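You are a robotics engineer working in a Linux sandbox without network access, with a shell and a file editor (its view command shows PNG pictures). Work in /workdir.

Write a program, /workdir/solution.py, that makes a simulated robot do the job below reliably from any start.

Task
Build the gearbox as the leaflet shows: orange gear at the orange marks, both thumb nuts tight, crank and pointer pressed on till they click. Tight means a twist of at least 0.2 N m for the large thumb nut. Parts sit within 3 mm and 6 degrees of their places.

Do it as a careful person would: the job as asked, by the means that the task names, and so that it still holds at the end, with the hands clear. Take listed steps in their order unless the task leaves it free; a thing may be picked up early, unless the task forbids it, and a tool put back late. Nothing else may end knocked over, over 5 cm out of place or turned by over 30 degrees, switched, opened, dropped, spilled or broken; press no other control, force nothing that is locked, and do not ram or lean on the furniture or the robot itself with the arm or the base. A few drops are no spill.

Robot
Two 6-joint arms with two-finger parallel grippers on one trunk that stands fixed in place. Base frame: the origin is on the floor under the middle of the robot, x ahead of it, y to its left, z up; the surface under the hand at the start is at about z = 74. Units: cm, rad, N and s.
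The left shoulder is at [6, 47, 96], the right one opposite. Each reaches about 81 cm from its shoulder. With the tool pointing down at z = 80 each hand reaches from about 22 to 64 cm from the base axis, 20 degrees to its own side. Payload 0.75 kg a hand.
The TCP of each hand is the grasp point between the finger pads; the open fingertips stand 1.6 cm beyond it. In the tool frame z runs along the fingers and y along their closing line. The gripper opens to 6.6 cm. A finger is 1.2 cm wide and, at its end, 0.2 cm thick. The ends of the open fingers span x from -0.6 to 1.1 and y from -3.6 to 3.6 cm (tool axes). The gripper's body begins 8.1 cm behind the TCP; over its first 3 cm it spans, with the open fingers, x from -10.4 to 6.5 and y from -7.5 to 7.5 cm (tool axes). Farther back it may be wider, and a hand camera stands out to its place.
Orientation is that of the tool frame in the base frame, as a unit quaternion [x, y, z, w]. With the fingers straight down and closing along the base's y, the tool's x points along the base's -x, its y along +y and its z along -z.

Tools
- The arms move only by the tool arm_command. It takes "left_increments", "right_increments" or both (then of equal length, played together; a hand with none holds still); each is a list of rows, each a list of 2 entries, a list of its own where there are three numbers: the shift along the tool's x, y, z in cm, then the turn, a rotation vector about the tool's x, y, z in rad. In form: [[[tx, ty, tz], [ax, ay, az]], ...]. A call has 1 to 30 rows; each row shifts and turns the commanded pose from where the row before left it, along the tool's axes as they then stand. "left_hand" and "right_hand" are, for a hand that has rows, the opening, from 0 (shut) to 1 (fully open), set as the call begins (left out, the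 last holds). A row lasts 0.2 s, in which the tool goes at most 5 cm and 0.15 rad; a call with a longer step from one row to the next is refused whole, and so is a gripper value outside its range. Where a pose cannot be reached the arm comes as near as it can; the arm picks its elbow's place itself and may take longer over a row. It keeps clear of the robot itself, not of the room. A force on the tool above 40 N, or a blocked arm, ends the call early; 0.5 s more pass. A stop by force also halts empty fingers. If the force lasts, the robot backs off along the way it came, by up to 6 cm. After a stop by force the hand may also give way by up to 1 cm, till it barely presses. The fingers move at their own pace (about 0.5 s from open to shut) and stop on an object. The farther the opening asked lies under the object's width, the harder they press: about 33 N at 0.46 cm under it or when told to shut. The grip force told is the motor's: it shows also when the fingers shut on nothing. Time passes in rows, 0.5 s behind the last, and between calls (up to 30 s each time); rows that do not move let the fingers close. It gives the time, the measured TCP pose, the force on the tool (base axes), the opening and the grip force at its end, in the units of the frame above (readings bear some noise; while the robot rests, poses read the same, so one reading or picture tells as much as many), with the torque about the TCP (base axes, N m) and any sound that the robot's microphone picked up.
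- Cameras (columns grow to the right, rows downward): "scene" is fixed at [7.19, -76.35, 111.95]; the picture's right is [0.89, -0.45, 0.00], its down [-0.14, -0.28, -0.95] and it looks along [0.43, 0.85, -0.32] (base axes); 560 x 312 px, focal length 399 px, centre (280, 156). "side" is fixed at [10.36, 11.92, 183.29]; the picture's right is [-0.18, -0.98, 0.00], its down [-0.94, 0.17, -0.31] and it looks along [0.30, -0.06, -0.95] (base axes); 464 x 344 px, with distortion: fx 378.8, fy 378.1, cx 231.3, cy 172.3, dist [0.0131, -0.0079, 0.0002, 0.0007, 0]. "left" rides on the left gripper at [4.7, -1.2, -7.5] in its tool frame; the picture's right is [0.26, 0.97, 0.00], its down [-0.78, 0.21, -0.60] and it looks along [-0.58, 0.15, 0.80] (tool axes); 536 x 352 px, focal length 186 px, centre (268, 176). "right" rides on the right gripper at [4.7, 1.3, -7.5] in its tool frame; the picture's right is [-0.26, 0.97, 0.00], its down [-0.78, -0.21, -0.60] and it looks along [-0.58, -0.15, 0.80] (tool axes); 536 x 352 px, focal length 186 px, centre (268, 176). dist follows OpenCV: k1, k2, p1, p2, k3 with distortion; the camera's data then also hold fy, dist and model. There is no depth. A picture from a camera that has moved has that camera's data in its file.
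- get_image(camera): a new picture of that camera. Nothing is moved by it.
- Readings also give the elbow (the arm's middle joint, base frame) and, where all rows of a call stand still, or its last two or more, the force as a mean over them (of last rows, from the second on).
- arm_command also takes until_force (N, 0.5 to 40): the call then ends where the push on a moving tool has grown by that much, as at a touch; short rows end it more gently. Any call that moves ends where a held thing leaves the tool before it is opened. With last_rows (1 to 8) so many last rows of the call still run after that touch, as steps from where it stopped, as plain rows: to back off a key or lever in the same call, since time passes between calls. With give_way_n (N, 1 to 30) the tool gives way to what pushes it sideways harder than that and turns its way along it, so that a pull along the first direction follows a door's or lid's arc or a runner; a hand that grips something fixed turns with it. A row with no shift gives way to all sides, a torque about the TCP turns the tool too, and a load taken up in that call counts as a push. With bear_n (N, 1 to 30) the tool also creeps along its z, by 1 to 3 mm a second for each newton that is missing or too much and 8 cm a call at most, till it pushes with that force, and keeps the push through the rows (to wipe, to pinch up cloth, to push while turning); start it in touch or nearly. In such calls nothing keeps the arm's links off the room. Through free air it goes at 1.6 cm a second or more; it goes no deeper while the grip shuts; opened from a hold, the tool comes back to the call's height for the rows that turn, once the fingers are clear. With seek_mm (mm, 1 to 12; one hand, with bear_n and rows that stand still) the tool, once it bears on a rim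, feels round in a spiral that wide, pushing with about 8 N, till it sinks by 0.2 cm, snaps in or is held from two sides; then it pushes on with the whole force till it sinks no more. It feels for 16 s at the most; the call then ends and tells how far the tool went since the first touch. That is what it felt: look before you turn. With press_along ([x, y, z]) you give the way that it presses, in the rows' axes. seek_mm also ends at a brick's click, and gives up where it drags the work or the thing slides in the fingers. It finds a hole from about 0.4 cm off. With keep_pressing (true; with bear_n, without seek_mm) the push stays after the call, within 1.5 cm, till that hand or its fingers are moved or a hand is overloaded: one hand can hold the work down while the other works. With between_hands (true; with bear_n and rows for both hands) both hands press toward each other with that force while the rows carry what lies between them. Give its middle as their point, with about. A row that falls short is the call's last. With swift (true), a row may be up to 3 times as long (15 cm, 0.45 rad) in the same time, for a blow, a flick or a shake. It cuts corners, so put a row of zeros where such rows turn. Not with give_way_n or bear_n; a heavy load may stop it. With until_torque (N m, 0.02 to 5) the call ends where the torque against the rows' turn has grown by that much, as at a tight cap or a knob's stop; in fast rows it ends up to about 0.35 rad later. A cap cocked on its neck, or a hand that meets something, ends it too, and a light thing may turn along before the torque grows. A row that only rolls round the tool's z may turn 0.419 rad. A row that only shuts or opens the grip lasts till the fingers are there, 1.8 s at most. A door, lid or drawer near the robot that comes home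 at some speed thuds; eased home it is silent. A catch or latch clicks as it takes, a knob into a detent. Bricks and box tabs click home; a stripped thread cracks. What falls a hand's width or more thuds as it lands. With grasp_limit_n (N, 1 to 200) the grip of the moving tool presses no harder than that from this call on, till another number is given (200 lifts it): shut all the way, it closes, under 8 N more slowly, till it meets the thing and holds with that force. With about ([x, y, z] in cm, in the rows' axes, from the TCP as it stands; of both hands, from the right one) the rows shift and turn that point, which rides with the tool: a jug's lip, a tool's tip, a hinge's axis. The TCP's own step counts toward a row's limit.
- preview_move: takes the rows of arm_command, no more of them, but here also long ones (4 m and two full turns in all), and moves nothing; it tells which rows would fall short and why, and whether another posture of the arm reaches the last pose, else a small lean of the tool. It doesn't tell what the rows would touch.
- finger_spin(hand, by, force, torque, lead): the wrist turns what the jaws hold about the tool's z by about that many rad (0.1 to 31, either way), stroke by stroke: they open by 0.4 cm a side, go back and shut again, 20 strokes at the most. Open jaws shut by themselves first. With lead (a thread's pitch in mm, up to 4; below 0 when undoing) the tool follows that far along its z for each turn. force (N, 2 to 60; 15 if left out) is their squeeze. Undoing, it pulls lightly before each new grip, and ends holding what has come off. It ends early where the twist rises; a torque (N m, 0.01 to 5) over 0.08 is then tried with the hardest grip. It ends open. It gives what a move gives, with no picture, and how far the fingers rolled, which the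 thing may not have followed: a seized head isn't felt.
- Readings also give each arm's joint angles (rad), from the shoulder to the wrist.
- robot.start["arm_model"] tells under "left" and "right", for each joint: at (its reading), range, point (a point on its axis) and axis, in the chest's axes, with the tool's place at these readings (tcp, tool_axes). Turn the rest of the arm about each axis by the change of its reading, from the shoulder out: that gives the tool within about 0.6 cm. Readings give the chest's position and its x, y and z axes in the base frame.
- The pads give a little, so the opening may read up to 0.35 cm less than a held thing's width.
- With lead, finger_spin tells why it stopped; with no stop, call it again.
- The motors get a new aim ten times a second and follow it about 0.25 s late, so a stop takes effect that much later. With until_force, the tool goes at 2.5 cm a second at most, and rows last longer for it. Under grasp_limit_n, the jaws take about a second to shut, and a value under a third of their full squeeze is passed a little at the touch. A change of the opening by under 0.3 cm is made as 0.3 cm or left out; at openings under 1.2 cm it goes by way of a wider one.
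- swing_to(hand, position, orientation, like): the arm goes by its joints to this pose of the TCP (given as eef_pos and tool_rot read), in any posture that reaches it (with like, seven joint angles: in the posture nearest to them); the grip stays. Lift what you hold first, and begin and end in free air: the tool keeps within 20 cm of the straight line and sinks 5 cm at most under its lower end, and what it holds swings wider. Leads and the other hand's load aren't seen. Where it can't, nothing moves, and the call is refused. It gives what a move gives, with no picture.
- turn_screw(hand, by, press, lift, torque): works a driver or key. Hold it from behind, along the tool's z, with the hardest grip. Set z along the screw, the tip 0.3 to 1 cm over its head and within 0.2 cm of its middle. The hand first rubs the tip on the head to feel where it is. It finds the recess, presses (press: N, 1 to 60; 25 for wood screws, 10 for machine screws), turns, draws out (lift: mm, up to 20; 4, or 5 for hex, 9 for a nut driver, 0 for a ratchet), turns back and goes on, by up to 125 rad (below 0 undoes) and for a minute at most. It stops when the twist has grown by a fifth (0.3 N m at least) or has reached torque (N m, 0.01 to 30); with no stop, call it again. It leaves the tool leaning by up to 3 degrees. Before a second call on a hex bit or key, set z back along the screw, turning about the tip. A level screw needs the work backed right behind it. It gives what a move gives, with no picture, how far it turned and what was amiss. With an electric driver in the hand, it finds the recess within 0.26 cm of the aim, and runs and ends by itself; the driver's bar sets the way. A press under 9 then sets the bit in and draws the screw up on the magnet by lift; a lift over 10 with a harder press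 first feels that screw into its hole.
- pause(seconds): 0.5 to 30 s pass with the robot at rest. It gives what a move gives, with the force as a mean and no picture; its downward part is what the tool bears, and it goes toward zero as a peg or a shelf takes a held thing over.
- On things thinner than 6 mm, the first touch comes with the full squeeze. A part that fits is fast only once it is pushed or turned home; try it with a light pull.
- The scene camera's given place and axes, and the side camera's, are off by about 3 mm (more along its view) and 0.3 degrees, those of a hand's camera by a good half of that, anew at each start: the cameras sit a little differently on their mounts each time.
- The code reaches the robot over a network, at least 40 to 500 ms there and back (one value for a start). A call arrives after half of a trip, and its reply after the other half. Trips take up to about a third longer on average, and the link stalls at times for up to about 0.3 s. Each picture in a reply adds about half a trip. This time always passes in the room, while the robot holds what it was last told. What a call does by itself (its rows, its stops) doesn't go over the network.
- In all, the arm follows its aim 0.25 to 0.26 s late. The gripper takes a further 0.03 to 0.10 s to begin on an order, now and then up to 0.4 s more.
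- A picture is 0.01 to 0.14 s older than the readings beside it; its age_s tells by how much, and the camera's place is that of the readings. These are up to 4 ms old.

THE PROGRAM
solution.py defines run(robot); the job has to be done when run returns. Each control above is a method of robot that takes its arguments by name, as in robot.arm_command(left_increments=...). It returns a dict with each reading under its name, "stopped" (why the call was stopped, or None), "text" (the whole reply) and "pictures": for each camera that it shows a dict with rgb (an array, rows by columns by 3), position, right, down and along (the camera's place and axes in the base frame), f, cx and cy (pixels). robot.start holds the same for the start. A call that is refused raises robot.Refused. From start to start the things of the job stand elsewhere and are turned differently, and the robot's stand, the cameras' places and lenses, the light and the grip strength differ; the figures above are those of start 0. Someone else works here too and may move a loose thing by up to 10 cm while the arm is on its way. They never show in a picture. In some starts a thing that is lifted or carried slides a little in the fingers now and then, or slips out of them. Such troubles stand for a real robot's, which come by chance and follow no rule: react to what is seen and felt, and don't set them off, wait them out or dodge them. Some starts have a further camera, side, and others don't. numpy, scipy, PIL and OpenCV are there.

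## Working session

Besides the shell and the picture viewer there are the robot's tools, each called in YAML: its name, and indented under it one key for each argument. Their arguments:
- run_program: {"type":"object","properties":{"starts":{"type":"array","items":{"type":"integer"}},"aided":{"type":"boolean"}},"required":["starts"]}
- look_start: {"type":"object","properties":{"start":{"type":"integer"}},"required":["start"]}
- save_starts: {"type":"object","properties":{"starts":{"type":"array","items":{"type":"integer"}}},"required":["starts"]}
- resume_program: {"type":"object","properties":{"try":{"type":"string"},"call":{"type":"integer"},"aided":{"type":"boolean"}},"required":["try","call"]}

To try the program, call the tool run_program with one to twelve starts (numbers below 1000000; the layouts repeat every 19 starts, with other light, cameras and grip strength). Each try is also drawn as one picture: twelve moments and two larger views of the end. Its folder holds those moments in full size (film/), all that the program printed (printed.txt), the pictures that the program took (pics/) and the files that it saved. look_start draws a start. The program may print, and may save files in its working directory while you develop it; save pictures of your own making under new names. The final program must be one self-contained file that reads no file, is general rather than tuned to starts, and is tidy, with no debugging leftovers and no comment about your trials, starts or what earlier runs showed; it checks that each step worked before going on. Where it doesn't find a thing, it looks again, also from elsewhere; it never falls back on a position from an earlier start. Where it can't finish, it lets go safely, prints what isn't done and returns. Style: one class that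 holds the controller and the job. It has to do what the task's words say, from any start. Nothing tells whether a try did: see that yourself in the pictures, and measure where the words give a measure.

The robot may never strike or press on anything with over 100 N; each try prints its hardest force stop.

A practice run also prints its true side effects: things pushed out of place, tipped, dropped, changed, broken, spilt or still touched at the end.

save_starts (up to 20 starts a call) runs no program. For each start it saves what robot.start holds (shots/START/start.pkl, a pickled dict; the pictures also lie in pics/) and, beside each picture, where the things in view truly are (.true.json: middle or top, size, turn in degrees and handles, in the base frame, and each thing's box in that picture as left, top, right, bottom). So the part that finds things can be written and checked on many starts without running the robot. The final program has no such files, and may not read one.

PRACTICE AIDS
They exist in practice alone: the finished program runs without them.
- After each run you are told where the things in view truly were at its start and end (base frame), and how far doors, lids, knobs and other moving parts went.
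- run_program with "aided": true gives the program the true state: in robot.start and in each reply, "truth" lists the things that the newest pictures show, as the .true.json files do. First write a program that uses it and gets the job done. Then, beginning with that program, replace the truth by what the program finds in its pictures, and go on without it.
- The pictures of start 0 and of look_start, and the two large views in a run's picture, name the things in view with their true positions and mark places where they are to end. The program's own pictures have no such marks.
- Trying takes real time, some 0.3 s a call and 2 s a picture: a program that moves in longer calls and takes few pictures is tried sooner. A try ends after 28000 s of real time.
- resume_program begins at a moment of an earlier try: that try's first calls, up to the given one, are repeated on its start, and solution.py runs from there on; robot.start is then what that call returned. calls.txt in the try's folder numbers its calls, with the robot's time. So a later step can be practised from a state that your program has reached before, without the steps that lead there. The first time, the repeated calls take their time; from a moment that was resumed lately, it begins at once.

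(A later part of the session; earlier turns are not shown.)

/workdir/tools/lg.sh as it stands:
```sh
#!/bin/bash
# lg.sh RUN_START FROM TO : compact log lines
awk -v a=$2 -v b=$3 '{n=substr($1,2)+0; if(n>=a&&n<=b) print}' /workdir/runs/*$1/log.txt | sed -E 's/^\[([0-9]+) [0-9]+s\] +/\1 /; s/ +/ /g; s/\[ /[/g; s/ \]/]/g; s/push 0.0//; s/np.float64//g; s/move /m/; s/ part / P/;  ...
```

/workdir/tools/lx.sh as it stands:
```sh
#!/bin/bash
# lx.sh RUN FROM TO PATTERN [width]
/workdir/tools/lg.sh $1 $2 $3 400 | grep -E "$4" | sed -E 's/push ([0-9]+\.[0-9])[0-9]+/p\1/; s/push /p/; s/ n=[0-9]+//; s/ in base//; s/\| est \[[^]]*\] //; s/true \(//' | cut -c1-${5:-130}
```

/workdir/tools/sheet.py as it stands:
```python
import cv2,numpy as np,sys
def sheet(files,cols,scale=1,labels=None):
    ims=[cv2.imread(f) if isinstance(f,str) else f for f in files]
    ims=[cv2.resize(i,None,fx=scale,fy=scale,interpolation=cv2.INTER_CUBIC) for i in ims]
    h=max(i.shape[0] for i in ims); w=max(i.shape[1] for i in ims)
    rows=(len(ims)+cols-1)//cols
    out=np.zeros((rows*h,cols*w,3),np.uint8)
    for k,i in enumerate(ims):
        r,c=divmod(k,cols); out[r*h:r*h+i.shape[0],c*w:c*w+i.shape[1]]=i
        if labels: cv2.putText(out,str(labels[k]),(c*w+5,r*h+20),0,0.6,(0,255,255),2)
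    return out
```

```bash
cd /workdir; cat src/b_shapes.py; cat tools/hooks.py
```

```text
# ---------------------------------------------------------------- the gripper and the parts

WIDEST = 6.6
TIP_HALF = .49
DECK = 2.15
POCKETS = (-6., -2., 2., 6.)
STUDS = (-10.2, 10.2)
STUD_TOP = 9.9
THREAD = .2 / (2 * np.pi)
TIGHT = .2
ROUND = np.radians(np.arange(0, 360, 10))
LEAFLET, LEAFLET_LEAN = (42., 29.7), .42
TILTS = np.radians([0, 8, 15, 22, 29, 36, 42, 47, 52])
ANY_TILTS = np.r_[TILTS, np.radians([60, 70, 80, 95, 110, -25, -45, -60, -75, -95])]


def finger(side, opening):
    """The solids of a finger: its tapering end, its bow and its root."""
    def section(left, right, inner, outer, z):
        return rectangle(left, right, side * (opening / 2 + inner), side * (opening / 2 + outer)), z
    return [solid('dark', section(-.13, .85, 0, .19, 1.61), section(-2.2, 2.12, .54, 2.73, -4.5)),
            solid('dark', section(-2.2, 2.4, .1, 2.7, -4.5), section(-2.2, 3.2, .1, 2.9, -5.5),
                  section(-2.2, 2.6, .1, 3., -6.5)),
            solid('dark', section(-2.2, 2.6, .1, 3., -6.3), section(-2.2, 2.2, .1, 4.2, -8.1))]


HAND_BODY = [prism(None, rectangle(-3.5, 3.5, -7.5, 7.5), -12., -8.1),
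             prism(None, rectangle(-10.4, -3, -2.6, 2.6), -14., -8.1),
             prism(None, rectangle(2.9, 6.5, -3.1, 3.1), -11., -6.5),
             cylinder(None, 4.2, -22., -12., count=8)]
HAND_CORNERS = np.vstack([part.points for part in HAND_BODY])
TRUNK = (12., 19.5)


def grips(points, width, headings=(0.,), tilts=TILTS, cost=0., axes=np.eye(3)):
    """Tool frames in a part's frame, with the lowest corner of the fingertips at the level of a point.

    The points, headings and tilts are in the given axes (rows), of which the third is up.
    """
    found = []
    for point in points:
        for heading in headings:
            for tilt in tilts:
                rot = leaning(heading, tilt)
                along = np.clip(tilt, -.33, .33)
                place = point + UP * (TIP_HALF - abs(along)) * abs(math.sin(tilt)) - rot @ (FINGERTIP + [along, 0, 0])
                found.append(Record(frame=frame(rot=np.transpose(axes)) @ frame(place, rot), width=width, least=width, tilt=tilt, cost=cost))
    return found


def shape(colour, edges, bulk, holds=(), rests=(), symmetry=0, teeth=None, stable=(0,), looks=None, level=.2, tumbles=()):
    """A kind of part.

    Symmetry counts its like positions about z (0: round). Rests are ways it can lie, stable those it is set down in.
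    Holds are grips to fit it with, tumbles grips to turn it over with.
    """
    points = np.vstack([part.points for part in bulk])
    centre = (points.min(0) + points.max(0)) / 2
    rests = [aligning(np.array(down) / np.linalg.norm(down), -UP) for down in [-UP, *rests]]
    return Record(colour=colour, edges=edges, bulk=bulk, grips=holds, tumbles=tumbles, symmetry=symmetry, teeth=teeth,
                  rests=rests, stable=[rests[k] for k in stable], level=TABLE + level,
                  looks=looks or [part for part in edges if part.shows], points=points, cloud=cloud(bulk, .8),
                  centre=centre, radius=np.linalg.norm(points - centre, axis=1).max())


def gear_shape(colour, count, low, height, pinion):
    pitch, high = count / 8, low + .78
    core = [cylinder(colour, .472, 0, height, chamfer=.09, count=16), cylinder(colour, .736, 1.6, 5.95, count=16)]
    if pinion:
        core.append(cylinder(colour, 1.45, high, high + 1.05, count=16, sigma=np.inf))
    tooth = np.array([(pitch + r, side * w) for r, w in ((-.4, .18), (0, .13), (.22, .06)) for side in (-1, 1)])
    teeth = [prism(colour, tooth @ about_z(2 * np.pi * k / count)[:2, :2], low, high) for k in range(count)]
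    lying = [(low + .1, 0, -pitch + .2), (height - high, 0, pitch - .2)]
    return shape(colour, core + [cylinder(colour, pitch - .31, low, high)] + teeth,
                 core + [cylinder(colour, pitch + .1, low, high, count=16)],
                 grips([(0, 0, height - 1.4)], .95, tilts=ANY_TILTS), lying, stable=[2 if count < 12 else 1],
                 teeth=Record(count=count, radius=pitch + .05, level=(low + high) / 2),
                 looks=core + [cylinder(colour, pitch + .03, low, high, count=16)])


def base_shape():
    block = solid('dark', (rounded(11.7, 4.18, .4), DECK), (rounded(11.75, 4.26, .4), .45), sigma=(1, 4))
    marks = [solid('dark', (rectangle(-11.22, -7.8, side * 1.98, side * 3.66), DECK), sign=-1, shows='orange')
             for side in (-1, 1)]
    studs = [cylinder(None, .42, DECK, STUD_TOP, (x, 0), count=8) for x in STUDS]
    return shape('dark', [block] + marks, [prism('dark', rectangle(-11.7, 11.7, -4.2, 4.2), .1, DECK)] + studs, symmetry=1, level=.1)


def bearing_shape():
    seal = [solid('seal', (ring(1.13), .8)), solid('seal', (ring(.67), .8), sign=-1)]
    return shape('seal', seal, [cylinder(None, 1.3, 0, .8, count=12)], grips([(0, 0, .5)], 2.6), level=.7)


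def sleeve_shape():
    body = [cylinder('slate', .79, 0, 5, chamfer=.05, shows='dark')]
    return shape('dark', body, [cylinder('dark', .79, 0, 5, count=12)], grips([(0, 0, 3.3)], 1.6, tilts=ANY_TILTS), [(1, 0, 0)])


def bridge_shape():
    holes = [(ring(1.33, (x, 0)), 1.) for x in POCKETS] + [(ring(.44, (x, 0)), 1.) for x in STUDS]
    edges = [solid('white', (rounded(11.62, 1.81, .43), 1.))] + [solid('white', hole, sign=-1, sigma=2) for hole in holes]
    return shape('white', edges, [prism('white', rectangle(-11.6, 11.6, -1.8, 1.8), 0, 1)],
                 grips([(0, 0, .1)], 3.6, tilts=TILTS[:7]) + grips([(-4, 0, .1), (4, 0, .1)], 3.6, tilts=TILTS[:6], cost=3),
                 symmetry=2, level=1.1)


def nut_shape():
    body = cylinder('blue', 1.31, 0, 1.3, chamfer=.08, sigma=1.5)
    return shape('blue', [body, solid('blue', (ring(.55), 1.3), sign=-1)], [cylinder('blue', 1.31, 0, 1.3, count=12)],
                 grips([(0, 0, .3)], 2.65), [(1, 0, 0)])


def crank_shape():
    arm = np.vstack([ring(.7, count=16), ring(.66, (2.41, 0), 16)])
    parts = [cylinder('orange', .94, 0, 1.59, chamfer=.05), prism('orange', arm, 1.15, 1.57),
             cylinder('dark', .61, 1.57, 3.73, (2.41, 0), chamfer=.06)]
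    sides = [(0, side, .11) for side in (-1, 1)]
    holds = grips([(0, 0, .4)], 1.9, (0, np.pi), TILTS[:6])
    holds += grips([(1.06, 0, .8)], 4.05, (np.pi / 2, -np.pi / 2), np.r_[TILTS, np.radians([58, 65, 78, 90, -45, -52, -58, -65, -78, -90])])
    return shape('orange', parts, parts, holds, sides + [(1.15, 0, -2.15), (-2.13, 0, 2.7)], symmetry=1, stable=(1, 2))


def pointer_shape():
    parts = [cylinder('red', .937, 0, 1.58, chamfer=.04), prism('red', np.vstack([ring(.937), [2.57, 0]]), 1.2, 1.58)]
    holds = grips([(0, 0, .45)], 1.9, np.radians([0, 20, -20, 180, 160, 200]))
    flanks = [np.array([math.cos(1.2), side * math.sin(1.2), 0]) for side in (1, -1)]
    tumbles = grips([(0, 0, -.8)], 1.9, ROUND[::3], (-.35, .5), axes=DOWN)
    for down in flanks:
        axes = [UP, np.cross(UP, down), -down]
        tumbles += grips([(.3, 0, -.35)], 1.9, [0], (-.3, -.15), axes=axes) + grips([(.3, 0, -.35)], 1.9, [np.pi], [.25], 1., axes)
    return shape('red', parts, parts, holds, [UP, (1.2, 0, -1.63), *flanks], symmetry=1, tumbles=tumbles)
from off import *
import os
import builtins
def _print(*a,**k):
    if 'file' not in k and getattr(Dev,'me',None): Dev.me.log('PRINT',*a)
    builtins.print(*a,**k)
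gb.print=_print
class Dev(GearboxBuilder):
    def __init__(s,robot):
        super().__init__(robot); s.ncall=0; s.npic=0; s.truth={}; s.moves=[]; s.t0=time.time(); s.open_log(); s.keep(robot.start)
    def open_log(s): Dev.me=s; s.f=open('log.txt','a'); os.makedirs('ov',exist_ok=True)
    def log(s,*a): print(f'[{s.ncall} {s.reply["time"]:.0f}s]',*a,file=s.f,flush=True)
    def keep(s,r):
        if r.get('truth'):
            s.truth=r['truth']; A=s.__dict__.setdefault('seen',[])
            for t in s.truth: A[:]=[u for u in A if u['name']!=t['name'] or np.linalg.norm(np.subtract(u['centre'],t['centre']))>1]+[t]
    def call(s,tool,**k):
        r=super().call(tool,**k); s.ncall+=1; s.keep(r)
        extra={a:b for a,b in r.items() if not any(a.startswith(p) for p in('left_','right_','chest','left joints','right joints')) and a not in('time','text','pictures','truth','stopped','stops so far') and len(a)<36}
        if r['stopped'] or extra or 'out of reach' in r['text'] or tool not in('arm_command','swing_to'): s.log('  !!',tool,r['stopped'],extra,'OUT OF REACH'*('out of reach' in r['text']))
        return r
    def follow(s,hand,path,opening=None,**o):
        e=hand.error[:6]+hand.error[6:]; was=hand.synced; r=super().follow(hand,path,opening,**o)
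        goal=links(hand.shoulder,np.array(path[-1])-e)[0]; at=links(hand.shoulder,hand.joints)[0]
        extra=''
        if r and was and not hand.synced: s.log('DESYNC',hand.name,round(float(np.linalg.norm(turn_vector((inverse(goal)@at)[:3,:3]))),3),round(float(np.linalg.norm((at-goal)[:3,3])),2))
        part=hand.held or getattr(s,'pressed',None)
        if part and part.pose is not None and s.base.pose is not None:
            B=inverse(s.pose_of(s.base))@s.pose_of(part); extra=f'part {B[:3,3].round(2)} {B[:2,2].round(2)}'
        elif np.any(o.get('push',0)): extra=f'tip {apply(inverse(s.pose_of(s.base))@s.pose_of(hand),FINGERTIP).round(2)}'
        if getattr(s,'nut',None) and np.any(o.get('push',0)):
            extra+=f' twist {hand.twist} open {hand.opening} grip {s.reply[hand.name+"_grasp_force"]}'
        s.log(f'  move {hand.name[0]} n={len(path)} err',((at-goal)[:3,3]*10).round(1),'F',hand.force.round(0),'push',np.linalg.norm(o.get('push',0)),extra)
        return r
    def photograph(s,hand):
        real=s.robot.get_image
        def spy(**k): r=real(**k); s.keep(r); s.raw=r['pictures'][hand.name]; return r
        class P: get_image=staticmethod(spy)
        rb=s.robot; s.robot=P
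        try: v=super().photograph(hand)
        finally: s.robot=rb
        s.ncall+=1; s.npic+=1; v.raw=s.raw['rgb'][:v.free.shape[0]].copy(); v.gain=hand.gain.copy(); return v
    def look(s,hand):
        v=super().look(hand); cv2.imwrite(f'ov/{s.ncall:04d}.jpg',overlay(s,v),[1,88])
        s.log(f'  look {hand.name[0]}',' '.join(f'{t.name[:4]}:{t.support:.1f}' for t in s.in_view(v,32) if t.support is not None and (t.support<.75 or t is hand.held)))
        return v
    def inspect(s,kind,place,shift=0.):
        before=s.missing(kind); s.got=[]; state=pickle.dumps({k:v for k,v in s.__dict__.items() if k not in('robot','f','raw','reply','got')}); t0=time.process_time(); super().inspect(kind,place,shift)
        os.makedirs('insp',exist_ok=True); pickle.dump(dict(state=state,name=before[0].name,place=place,views=[pack(v) for v in s.got],truth=s.seen if hasattr(s,'seen') else [],hands={h.name:h.error for h in s.hands}),open(f'insp/{s.ncall:04d}.pkl','wb')); s.got=None
        s.log('INSPECT',before[0].name,place.round(1),'->',[(apply(s.pose_of(p),kind.centre).round(1).tolist(),round(np.degrees(tilt_of(p.pose))),round(p.found.value,2),p.found.rests,p.support and round(p.support,2)) for p in before if p.pose is not None].__repr__().replace('np.float64',''))
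    def view_of(s,*a,**k):
        v=super().view_of(*a,**k)
        if getattr(s,'got',None) is not None: s.got.append(v)
        return v
    def candidates(s,views,kind):
        C=super().candidates(views,kind); s.log('CAND',s.missing(kind)[0].name,[(c.centre[:2].round().astype(int).tolist(),round(float(sum(list(c.values.values())[:3])),2)) for c in C[:len(s.missing(kind))+5]])
        if len(views)>8 and not os.path.exists('survey.pkl'): pickle.dump(dict(state=pickle.dumps({k:v for k,v in s.__dict__.items() if k not in('robot','f','raw','reply','got')}),views=[pack(v) for v in views],truth=getattr(s,'seen',[])),open('survey.pkl','wb'))
        return C
    def report(s):
        out=[]
        for name,L in groups(s).items():
            for t in [t for t in getattr(s,'seen',[]) if t['name']==name]:
                E=[(np.linalg.norm((apply(s.pose_of(p),p.shape.centre)-t['centre'])[:2]),k) for k,p in enumerate(L) if p.pose is not None]
                d,k=min(E,default=(9,0)); p=L[k]
                if d>2.5: out.append(f'MISSING {name} {t["centre"]} t{t["tilt"]}')
                elif p is not s.base and (d>.9 or abs(np.degrees(tilt_of(p.pose))-t['tilt'])>7 or abs(apply(p.pose,p.shape.centre)[2]-t['centre'][2])>.6): out.append(f'OFF {name} {(apply(p.pose,p.shape.centre)-t["centre"]).round(1)} tilt {np.degrees(tilt_of(p.pose)):.0f}/{t["tilt"]}')
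        s.log('REPORT',out,'cpu',round(time.process_time())); print(out,'calls',s.ncall,'cpu',round(time.process_time()),'missing',[p.name for p in s.missing()],'leaflet',s.leaflet is not None)
    def take(s,part,plan):
        s.log('TAKE',part.name,plan.hand.name,'cost',round(plan.cost,2),'grip',np.degrees(plan.grip.tilt).round(),'final',plan.final,'at',apply(s.pose_of(part),part.shape.centre).round(1),'tilt',round(np.degrees(tilt_of(s.pose_of(part)))))
        super().take(part,plan); G=plan.grip.frame@part.pose; s.log('  in hand',G[:3,3].round(2),G[:2,2].round(2),'open',plan.hand.opening)
    def refit(s,view,part,poses,margin=0.):
        a=part.pose; r=super().refit(view,part,poses,margin)
        if r: s.log('  REFIT',part.name,(part.pose-a)[:3,3].round(2),np.degrees(turn_vector(part.pose[:3,:3]@a[:3,:3].T)).round())
        return r
    def look_again(s,hand,part):
        s.tell(part,'DOUBT'); super().look_again(hand,part); s.tell(part,'AGAIN')
    def base_moved(s,hand):
        a=s.base.pose.copy(); r=super().base_moved(hand)
        if r: s.log('BASEMOVED',(s.base.pose-a)[:2,3].round(2),np.degrees(turn_vector(s.base.pose[:3,:3]@a[:3,:3].T))[2].round(1),s.base.support)
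        return r
    def work(s,put,aim,twist,wiggle,*a,**k):
        s.log('  work',twist,round(wiggle,2)); return super().work(put,aim,twist,wiggle,*a,**k)
    def seat_bearing(s,put): s.tell(put.part,'BEFORE SEAT'); super().seat_bearing(put)
    def drive_bearing(s,put): s.tell(put.part,'BEFORE SEAT'); super().drive_bearing(put)
    def touch(s,plan,place): s.log('  TOUCH',plan.hand.name,'tilt',round(np.degrees(np.arccos(-plan.like[2,2])))); return super().touch(plan,place)
    def press(s,put,*a,**k):
        s.pressed=put.part
        try: return super().press(put,*a,**k)
        finally: s.pressed=None; s.tell(put.part,'PRESSED')
    def tamp(s,plan,place,forces,wiggle=0.):
        s.log('  TAMP',list(forces),wiggle,'tilt',round(np.degrees(np.arccos(-plan.like[2,2])))); super().tamp(plan,place,forces,wiggle)
    def plan_strokes(s,nut,seat):
        S=super().plan_strokes(nut,seat); s.log('strokes',S.hand.name,np.degrees([S.grip.tilt,S.first,S.sweep]).round()); s.nut=nut; return S
    def wrench(s,put,plan): r=super().wrench(put,plan); s.log('WRENCH',round(r,3)); return r
    def nut_test(s):
        nut=s.nuts[0]; put=Record(part=nut,parent=s.base,seat=nut.seat); plan=s.plan_strokes(nut,frame(nut.seat[:3,3])); put.hand=h=plan.hand
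        def say(tag): s.log('NUT',tag,'twist',s.reply[h.name+'_torque'],'F',h.force.round(1),'q',s.reply[h.name+'_joint angles'],'open',h.opening,'grip',s.reply[h.name+'_grasp_force'])
        s.grip_nut(put,plan,True)
        for k in range(4): s.stroke(put,plan,.08*k,.08*k+.08,.04,push=-3*UP); say('fwd')
        for k in range(16): s.send(h,[turned(h.command,.004*UP,s.pose_of(nut)[:3,3])]); say('back')
        for t in (.2,.25,.3,.35,.45):
            s.set_jaws(h,plan.opening); s.grip_nut(put,plan,True); r=s.stroke(put,plan,0,.7,.04,push=-3*UP,until_torque=t); say(f'until {t} free {r}')
        s.set_jaws(h,plan.opening); s.grip_nut(put,plan,True)
        if plan.grip.tilt<.2:
            s.call('finger_spin',hand=h.name,by=.8,force=60,torque=.5); s.log('NUT spin',repr(s.reply['text'][:900])); h.synced=False
            h.command=links(h.shoulder,h.joints-sag(h.shoulder,h.joints,NO_PUSH))[0]
        s.set_jaws(h,plan.opening); s.rise(h,3.)
    def lose(s,part): s.log('LOSE',part.name); super().lose(part)
    def let_go(s,put,*a,**k): s.tell(put.part,'RELEASE'); super().let_go(put,*a,**k)
    def done(s,step): return any(p.seat is not None and np.allclose(p.seat,step.seat,atol=.1) for p in step.parts)
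    def stayed_on_seat(s,put):
        lost=put.part.pose is None; r=super().stayed_on_seat(put); s.log('RETRY',put.part.name,'lost',lost,'stayed',r); return r
    def run_steps(s,until=99,only=None):
        import traceback
        try:
            for k,step in enumerate(s.steps()[:until]):
                if s.done(step) or only and k not in only: continue
                n=s.ncall; s.log('=== STEP',k,step.parts[0].name); s.nut=None; s.fit(step)
                p=[p for p in step.parts if p.seat is step.seat][0]; s.tell(p,f'DONE {k} in {s.ncall-n} calls sup {p.support and round(float(p.support),2)}'); s.save(f's{k+1}')
            return True
        except Exception: s.log(traceback.format_exc()); print('FAILED step',k,traceback.format_exc()[-200:])
    def other(s,cam,tag=''):
        r=s.robot.get_image(camera=cam); s.ncall+=1; s.keep(r); P=r['pictures'][cam]; cv2.imwrite(f'ov/{s.ncall:04d}_{cam}.jpg',P['rgb'][...,::-1],[1,92]); return P
    def true_of(s,part):
        name=[n for n,L in groups(s).items() if any(p is part for p in L)]
        T=[t for t in s.truth if name and t['name']==name[0]]
        if not T: return None
        c=apply(s.pose_of(part),part.shape.centre); t=min(T,key=lambda t:np.linalg.norm(c-t['centre']))
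        return t
    def shows_in_bore(s,view,b,g): r=super().shows_in_bore(view,b,g); s.log('BORE',r); return r
    def tell(s,part,tag=''):
        if part.pose is None: return
        t=s.true_of(part); P=s.pose_of(part); B=inverse(s.pose_of(s.base))@P
        s.log(tag,part.name,'in base',B[:3,3].round(2),'axis',B[:2,2].round(3),'| est',apply(P,part.shape.centre).round(2),'| true',t and (t['centre'],t['tilt'],t['foot_top_z']))
    def save(s,name):
        d={k:v for k,v in s.__dict__.items() if k not in('robot','f','raw','got')}; pickle.dump(d,open(f'{name}.pkl','wb')); s.log('SAVED',name,s.ncall)
    @classmethod
    def load(c,robot,path):
        s=c.__new__(c); s.__dict__.update(pickle.load(open(path,'rb'))); s.robot=robot; s.open_log(); return s
def pack(v): return dict(hand=v.hand.name,joints=v.joints,camera=v.camera,raw=v.raw,gain=v.gain,f=v.f,centre=v.centre,free=np.packbits(v.free>0),shape=v.free.shape)
def unpack(b,d):
    v=Record(hand=[h for h in b.hands if h.name==d['hand']][0],joints=d['joints'],camera=d['camera'],rgb=(d['raw'][:d['shape'][0]]*d['gain']).astype(np.float32),f=d['f'],centre=d['centre'])
    v.maps=colour_maps(v.rgb); v.masks=colour_masks(v); v.free=(np.unpackbits(d['free'])[:d['shape'][0]*d['shape'][1]].reshape(d['shape'])*255).astype(np.uint8); return v
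```

```bash
cd /workdir; grep -n -E "SAVED|Setback|RELEASE|WRENCH|TOOK|STEP" runs/040_start120/log.txt | sed -n '/s15/,$p' | head -30 | cut -c1-200; echo; grep -n -E "SAVED|Setback|RELEASE|WRENCH|TOOK|STEP" runs/040_start121/log.txt | sed -n '/s15/,$p' | head -30 | cut -c1-200
```

```text
1333:[1117 1839s] SAVED s15 1117
1334:[1117 1839s] === STEP 15 thumb nut
1348:[1128 1860s] PRINT Setback: the thumb nut slipped out of the fingers; trying again.
1375:[1151 1895s] PRINT Setback: the fingers did not get to the thumb nut; trying again.
1398:[1175 1931s] RELEASE thumb nut in base [ 13.82 -19.43   0.09] axis [ 0.005 -0.008] | est [32.02  2.14 74.8 ] | true None
1429:[1205 1978s] RELEASE thumb nut in base [-10.23  -0.1    9.17] axis [ 0.003 -0.014] | est [52.03 25.68 83.82] | true None
1500:[1315 2290s] PRINT Setback: the thumb nut did not get tight; trying again.
1571:[1424 2606s] PRINT Setback: the thumb nut did not get tight; trying again.
1648:[1539 2926s] PRINT Setback: the thumb nut did not get tight; trying again.
1723:[1652 3246s] PRINT Setback: the thumb nut did not get tight; trying again.
1796:[1763 3562s] PRINT Setback: the thumb nut did not get tight; trying again.
1873:[1878 3884s] PRINT Setback: the thumb nut did not get tight; trying again.
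1876:    n=s.ncall; s.log('=== STEP',k,step.parts[0].name); s.nut=None; s.fit(step)

989:[822 1346s] SAVED s15 822
990:[822 1346s] === STEP 15 thumb nut
1003:[832 1362s] PRINT Setback: the thumb nut slipped out of the fingers; trying again.
1035:[862 1408s] RELEASE thumb nut in base [ -9.11 -16.58  -0.14] axis [ 0.    -0.002] | est [31.98  2.02 74.55] | true None
1066:[890 1460s] RELEASE thumb nut in base [-10.23  -0.04   9.44] axis [ 0.002 -0.002] | est [46.95  9.2  84.09] | true None
1135:[998 1774s] PRINT Setback: the thumb nut did not get tight; trying again.
1226:[1127 2109s] PRINT Setback: the thumb nut did not get tight; trying again.
1315:[1254 2442s] PRINT Setback: the thumb nut did not get tight; trying again.
1432:[1409 2797s] PRINT Setback: the thumb nut did not get tight; trying again.
1527:[1542 3139s] PRINT Setback: the thumb nut did not get tight; trying again.
1634:[1687 3493s] PRINT Setback: the thumb nut did not get tight; trying again.
1717:[1808 3822s] PRINT Setback: the thumb nut did not get tight; trying again.
1720:    n=s.ncall; s.log('=== STEP',k,step.parts[0].name); s.nut=None; s.fit(step)
```

```bash
cd /workdir/tools; ./lg.sh 040_start121 822 925 170 | grep -v "^[0-9]* m[lr] .*e\[.*F\[.*\] *$" | head -90; ls ../runs/040_start121/ov | awk -F. '$1>=822 && $1<=1000' | tr '\n' ' '; cat ov.py
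```

```text
822 look r oran:0.7
822 DONE 14 in 50 calls sup 1.0 bearing in base [5.98 0.13 7.53] axis [0.012 -0.032] | est [53.06 -5.9 81.92] | true ([52.5, -5.2, 82.0], 0, [81.6, 82.4])
822 SAVED s15 822
822 === STEP 15 thumb nut
822 TAKE thumb nut right cost 2.71 grip 0.0 final False at [32.5 -28.4 74.5] tilt 1
823 mr n=26 e[1.4 -0.7 0.7] F [1 1 1]  
824 look r 
825 mr n=8 e[-0.1 0.6 -0.2] F [0 1 1]  
826 look r 
827 mr n=4 e[0.5 0 0.6] F [0 0 2]  
828 look r 
830 mr n=7 e[0.2 -0.4 0.1] F [0 -0 -2]  P[19.52 -27.1 2.3] [0.02 -0.01]
831 look r thum:1.0
831 in hand [0.04 -0.03 0.12] [-0.02 0.01] open 2.52
832 !! arm_command stopped in row 9 (right hand): the held thing left the tool; the commanded pose is now the measured one {'heard': 'thud', 'stopped in row 9 (right hand
832 LOSE thumb nut
832 PRINT Setback: the thumb nut slipped out of the fingers; trying again.
834 mr n=8 e[0.2 0.4 0.2] F [0 -0 -1]  
835 look r 
836 mr n=11 e[0.3 -0.3 0.5] F [2 2 -0]  
837 look r 
837 CAND thumb nut [([28, -30], 0.92)]
838 mr n=11 e[0.2 0.4 -0] F [1 -0 1]  
839 look r 
840 mr n=14 e[-0.1 -0.1 0.8] F [1 1 -0]  
841 look r 
841 INSPECT thumb nut [28.3 -30.1 74.9] -> [([28.3, -30.0, 74.1], 0, (0.85), True, (1.0))]
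841 TAKE thumb nut right cost 2.95 grip 0.0 final False at [28.3 -30 74.1] tilt 0
842 mr n=12 e[0.6 -0.2 -0.3] F [0 1 2]  
843 look r 
844 mr n=8 e[-0.4 -0.3 0.2] F [0 0 1]  
845 look r 
846 mr n=3 e[0.8 0.4 1.1] F [0 -0 7]  
847 mr n=2 e[0.8 0.4 1.1] F [0 0 10]  
848 mr n=2 e[0.9 0.4 1.1] F [0 1 11]  
849 mr n=2 e[1 0.3 1.1] F [-0 -0 17]  
850 look r 
852 mr n=7 e[0.1 0.5 -0] F [1 1 -3]  P[19.16 -31.78 2.1] [0.03 -0.01]
853 look r thum:0.7
853 in hand [-0.01 -0.12 -0.04] [0.02 0] open 2.52
855 mr n=35 e[-0.4 0.2 -0.8] F [-0 1 1]  P[-9.17 -16.59 2.03] [0 -0.01]
856 look r thum:0.9
857 mr n=4 e[-0.3 -0.4 -0.8] F [-2 -5 1]  P[-9.06 -16.61 0.58] [0 -0]
858 look r thum:0.9
859 mr n=3 e[-0.7 -0.2 -1.1] F [-3 -6 1]  P[-9.09 -16.64 0.27] [0 -0]
860 mr n=2 e[-0.4 -0 -0.8] F [-3 -6 0]  P[-9.09 -16.61 0.05] [0 -0]
861 mr n=2 e[-0.3 0.1 -0.2] F [-3 -4 2]  P[-9.1 -16.6 -0.14] [0 -0]
862 mr n=3 e[-0.2 0.2 2.3] F [-3 -6 3]  P[-9.11 -16.58 -0.14] [0 -0]
862 RELEASE thumb nut in base [-9.11 -16.58 -0.14] axis [0 -0.002] | est [31.98 2.02 74.55] | true None
864 mr n=8 e[0.9 1 1.2] F [1 1 -2]  
865 look r 
865 TAKE thumb nut left cost 0.17 grip 8.0 final True at [32 2 74.5] tilt 1
866 mr n=29 e[0.6 -0 -0.5] F [3 1 1]  
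868 ml n=26 e[-0.5 -0.6 0.7] F [0 -0 1]  
869 look l 
870 ml n=8 e[0.8 0.4 0.9] F [-2 4 1]  
871 look l 
872 ml n=4 e[-0.7 -0.3 1] F [0 -2 1]  
873 ml n=2 e[0.3 -0.2 0.1] F [0 -1 7]  
874 look l 
876 ml n=7 e[-0.4 -0.2 0.3] F [0 0 -2]  P[-9.02 -16.67 2.31] [0 -0.01]
877 look l thum:1.0
877 in hand [-0.05 0.02 0.1] [-0.01 0] open 2.52
878 ml n=19 e[0 1 1.1] F [0 -1 1]  P[-10.27 0.02 11.76] [-0 -0]
879 look l base:0.7 brid:0.6 thum:1.0
880 ml n=4 e[0 0 1.1] F [-3 4 0]  P[-10.2 0 10.36] [0 -0]
881 look l base:0.7 brid:0.5 thum:1.0
882 ml n=3 e[0.5 0.2 0.6] F [-3 3 -1]  P[-10.2 0.04 10.15] [0 0]
883 ml n=3 e[0.1 -0.9 2.3] F [2 -3 -1]  P[-10.12 -0.03 10.03] [0 -0]
883 work 0.0 0.08
884 ml n=17 e[-0.9 0.9 -1.6] F [0 -0 -1] push 2.0 P[-10.33 -0.07 9.82] [0.01 0.01]
885 ml n=3 e[0.7 -0.4 2.9] F [4 -2 1]  P[-10.14 0.04 9.81] [-0 -0]
885 work 0.0 0.16
886 ml n=17 e[-0.9 0.6 -1] F [1 -3 -1] push 2.0 P[-10.3 -0.07 9.66] [0 0]
887 ml n=3 e[-0.4 0.2 2.1] F [-2 1 0]  P[-10.24 -0.04 9.57] [0 0]
887 work 0.0 0.24
888 ml n=17 e[-0.7 0.5 -1.6] F [4 -5 -1] push 2.0 P[-10.29 -0.06 9.37] [0.01 0]
889 ml n=2 e[-0.4 0.3 0.7] F [4 -2 -2]  P[-10.25 -0.04 9.37] [0 0]
890 look l base:0.7 brid:0.4 thum:1.0
890 RELEASE thumb nut in base [-10.23 -0.04 9.44] axis [0.002 -0.002] | est [46.95 9.2 84.09] | true None
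892 ml n=6 e[-0.7 -1 0.9] F [-1 -1 -3]  
893 look l brid:0.6
893 strokes left [0 230 200]
894 ml n=15 e[0.5 0.2 1] F [1 -1 1]  
895 look l 
896 ml n=5 e[-0.5 -0.1 -0.2] F [1 -0 0]  
897 look l 
899 ml n=26 e[0.8 0.5 -0.2] F [6 -3 -1] push 1.5 tip [-10.24 -0.03 8.45] twist 0.02 open 2.52 grip 31.9
901 ml n=25 e[-0.2 0.2 1.4] F [2 -2 -2]  
902 look l 
0822.jpg 0824.jpg 0826.jpg 0828.jpg 0831.jpg 0835.jpg 0837.jpg 0839.jpg 0841.jpg 0843.jpg 0845.jpg 0850.jpg 0853.jpg 0856.jpg 0858.jpg 0865.jpg 0869.jpg 0871.jpg 0874.jpg 0877.jpg 0879.jpg 0881.jpg 0890.jpg 0893.jpg 0895.jpg 0897.jpg 0902.jpg 0907.jpg 0912.jpg 0917.jpg 0922.jpg 0927.jpg 0932.jpg 0937.jpg 0942.jpg 0947.jpg 0952.jpg 0957.jpg 0962.jpg 0964.jpg 0969.jpg 0974.jpg 0979.jpg 0984.jpg 0989.jpg 0994.jpg import sys,cv2,glob,numpy as np
from sheet import sheet
run=glob.glob(f'/workdir/runs/{sys.argv[1]}*')[0]; a=sys.argv[2:]
crop=(236,60,836,460); cols=2; sc=1
while not a[0].isdigit():
    o=a.pop(0)
    if o=='full': crop=None; sc=.6
    elif o=='small': cols=3; sc=.7
    elif o.startswith('c='): crop=tuple(map(int,o[2:].split(',')))
    elif o.startswith('s='): sc=float(o[2:])
    elif o.startswith('n='): cols=int(o[2:])
ims=[cv2.imread(glob.glob(f'{run}/ov/{int(n):04d}*.jpg')[0]) for n in a]
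if crop: ims=[i[crop[1]:crop[3],crop[0]:crop[2]] for i in ims]
cv2.imwrite('/workdir/view/a.png',sheet(ims,cols,sc,a))
```

```bash
cd /workdir/tools; python ov.py 040_start121 c=336,100,736,400 n=3 s=1 828 831 850 853 877 881 890 893 895 902 962 994
```

```text
(no output)
```

View /workdir/view/a.png

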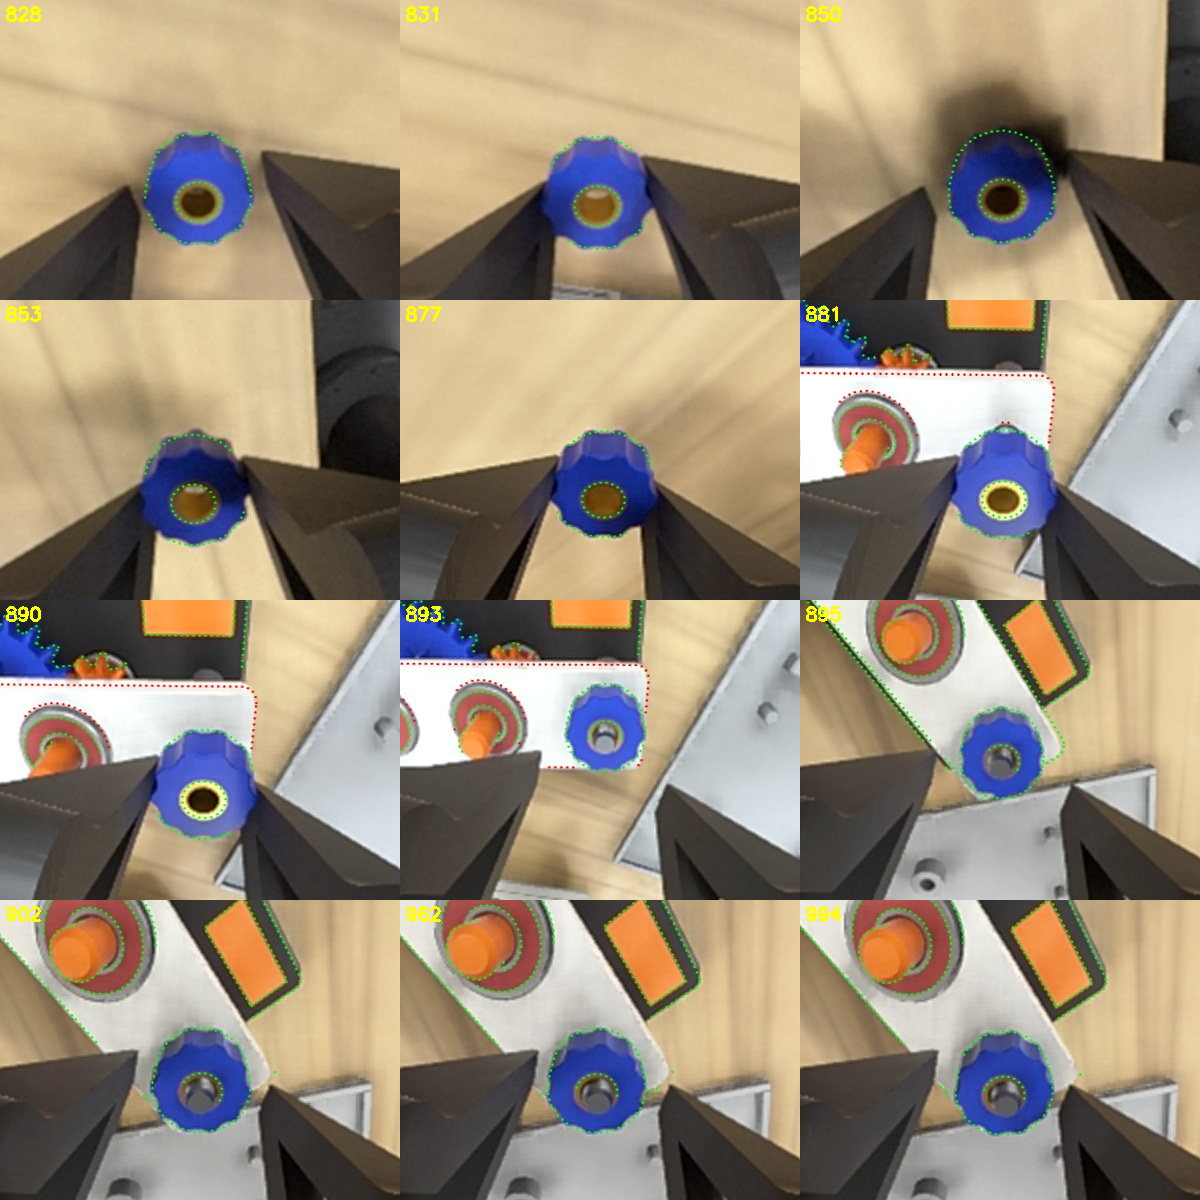

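```bash
cd /workdir/tools; for s in 116 117 118 120; do echo == $s; ./lx.sh 040_start$s 0 9999 "RELEASE thumb|TAKE thumb|strokes|WRENCH|thumb nut slipped|DONE 1[56]" 120 | head -14; done; cat mv.py
```

```text
== 116
818 TAKE thumb nut right cost 2.62 grip 0.0 final False at [51.7 -38.3 75.2] tilt 1
830 PRINT Setback: the thumb nut slipped out of the fingers; trying again.
840 TAKE thumb nut right cost 2.75 grip 0.0 final False at [51.9 -38.2 75] tilt 1
859 RELEASE thumb nut [2.42 -16.69 0.03] axis [0.004 -0.005] | true None
862 TAKE thumb nut left cost 0.13 grip 8.0 final True at [32 -4 74.5] tilt 0
883 RELEASE thumb nut [-10.28 -0.08 9.13] axis [0.004 0.003] | true None
886 strokes left [0 220 200]
969 WRENCH 0.433
971 DONE 15 in 153 calls sup 0.96 thumb nut [-10.24 -0.06 8.07] axis [0.004 -0.002] | true None
971 TAKE thumb nut right cost 0.54 grip 8.0 final True at [36.1 -39.8 74.5] tilt 1
997 RELEASE thumb nut [10.22 -0.04 9.33] axis [-0 0] | true None
1000 strokes right [0 130 200]
1086 WRENCH 0.41
1088 DONE 16 in 117 calls sup 0.86 thumb nut [10.04 -0.07 8.11] axis [-0 0.001] | true None
== 117
1100 TAKE thumb nut right cost 2.59 grip 0.0 final False at [50 -33.3 75.2] tilt 2
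1117 RELEASE thumb nut [8.3 -14.45 0.09] axis [-0.003 -0.003] | true None
1120 TAKE thumb nut left cost 0.11 grip 0.0 final True at [32.2 2.1 74.7] tilt 0
1142 RELEASE thumb nut [-10.22 -0.05 9.26] axis [0.004 0.013] | true None
1145 strokes left [0 190 200]
1220 WRENCH 0.327
1222 DONE 15 in 122 calls sup 0.89 thumb nut [-10.29 -0.07 8.05] axis [0.002 -0.001] | true None
1222 TAKE thumb nut right cost 0.69 grip 8.0 final True at [34 -43.2 74.5] tilt 0
1254 RELEASE thumb nut [10.05 0.09 9.37] axis [0.007 -0.002] | true None
1257 strokes right [0 110 200]
1346 WRENCH 0.337
1348 DONE 16 in 126 calls sup 0.95 thumb nut [10.27 -0.05 8.31] axis [0.001 0.001] | true None
1443 strokes left [8 230 200]
1525 !! finger_spin None {'fingers rolled': 0.803, 'strokes': 1} 
== 118
874 TAKE thumb nut right cost 2.53 grip 0.0 final False at [45.2 -32.8 75.2] tilt 1
890 RELEASE thumb nut [3.96 -13.27 0.69] axis [0.002 -0.005] | true None
893 TAKE thumb nut left cost 0.03 grip 0.0 final True at [31.7 2.2 75.2] tilt 2
905 TAKE thumb nut left cost 0.2 grip 0.0 final True at [30 11.4 74.4] tilt 1
928 RELEASE thumb nut [-10.17 -0.04 9.37] axis [0.006 -0.012] | true None
931 strokes left [0 210 200]
1012 WRENCH 0.39
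1014 DONE 15 in 140 calls sup 0.91 thumb nut [-10.2 -0.1 8.17] axis [0.004 -0.002] | true None
1014 TAKE thumb nut right cost 0.88 grip 8.0 final True at [30.7 -39.3 74.5] tilt 1
1038 RELEASE thumb nut [10.07 0.05 9.34] axis [0.001 0.002] | true None
1041 strokes right [8 140 170]
1132 WRENCH 0.413
1134 DONE 16 in 120 calls sup 0.98 thumb nut [10.13 -0.1 8.24] axis [0.002 -0.001] | true None
1205 strokes left [0 190 200]
== 120
1117 TAKE thumb nut right cost 2.51 grip 0.0 final False at [39.9 -19.4 74.6] tilt 2
1128 PRINT Setback: the thumb nut slipped out of the fingers; trying again.
1138 TAKE thumb nut right cost 2.64 grip 0.0 final False at [42.6 -17.4 74.6] tilt 1
1151 TAKE thumb nut right cost 2.68 grip 0.0 final False at [42.6 -17.4 74.4] tilt 0
1175 RELEASE thumb nut [13.82 -19.43 0.09] axis [0.005 -0.008] | true None
1178 TAKE thumb nut left cost 0.0 grip 0.0 final True at [32.1 2.1 74.7] tilt 1
1205 RELEASE thumb nut [-10.23 -0.1 9.17] axis [0.003 -0.014] | true None
1208 strokes left [0 190 200]
1320 strokes left [0 190 200]
1431 strokes left [0 190 200]
1544 strokes left [0 190 200]
1659 strokes left [0 190 200]
1768 strokes left [0 190 200]
import sys,cv2,glob,numpy as np
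from sheet import sheet
# mv.py c=.. s=.. n=.. RUN:CALL ...
a=sys.argv[1:]; crop=(436,200,636,400); cols=6; sc=1
while '=' in a[0]:
    o=a.pop(0)
    if o.startswith('c='): crop=tuple(map(int,o[2:].split(',')))
    elif o.startswith('s='): sc=float(o[2:])
    elif o.startswith('n='): cols=int(o[2:])
ims=[]
for x in a:
    r,n=x.split(':'); run=glob.glob(f'/workdir/runs/*{r}')[-1] if '_' in r else sorted(glob.glob(f'/workdir/runs/*_start{r}'))[-1]
    i=cv2.imread(glob.glob(f'{run}/ov/{int(n):04d}*.jpg')[0]); ims.append(i[crop[1]:crop[3],crop[0]:crop[2]])
cv2.imwrite('/workdir/view/a.png',sheet(ims,cols,sc,a))
```

```bash
cd /workdir/tools; for s in 116 117 120; do echo $s; ls ../runs/040_start$s/ov | awk -F. -v s=$s '(s==116&&$1>=818&&$1<=970)||(s==117&&$1>=1100&&$1<=1222)||(s==120&&$1>=1117&&$1<=1320)' | sed 's/.jpg//' | tr '\n' ' '; echo; done
```

```text
116
0818 0820 0822 0826 0829 0834 0836 0838 0840 0842 0844 0847 0850 0853 0855 0862 0866 0868 0871 0874 0876 0878 0883 0886 0888 0890 0895 0897 0902 0904 0909 0911 0916 0918 0923 0928 0933 0938 0943 0948 0956 0958 
117
1100 1102 1104 1106 1109 1112 1114 1120 1124 1126 1131 1134 1136 1138 1142 1145 1147 1149 1154 1159 1164 1169 1174 1179 1184 1189 1194 1199 1207 1209 1222 
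120
1117 1120 1122 1124 1127 1132 1134 1136 1138 1140 1142 1147 1156 1158 1163 1166 1169 1171 1178 1182 1184 1186 1189 1191 1193 1195 1197 1199 1205 1208 1210 1212 1217 1219 1224 1226 1231 1236 1241 1246 1251 1256 1261 1266 1271 1276 1281 1286 1291 1296 1301 1306 1311 1318 1320 
```

```bash
cd /workdir/tools; python mv.py c=436,200,636,400 n=6 s=1.2 116:826 116:847 116:883 116:888 116:895 116:948  117:1106 117:1131 117:1142 117:1147 117:1154 117:1199 120:1124 120:1163 120:1205 120:1210 120:1217 120:1311 121:828 121:850 121:890 121:895 121:902 121:994
```

```text
(no output)
```

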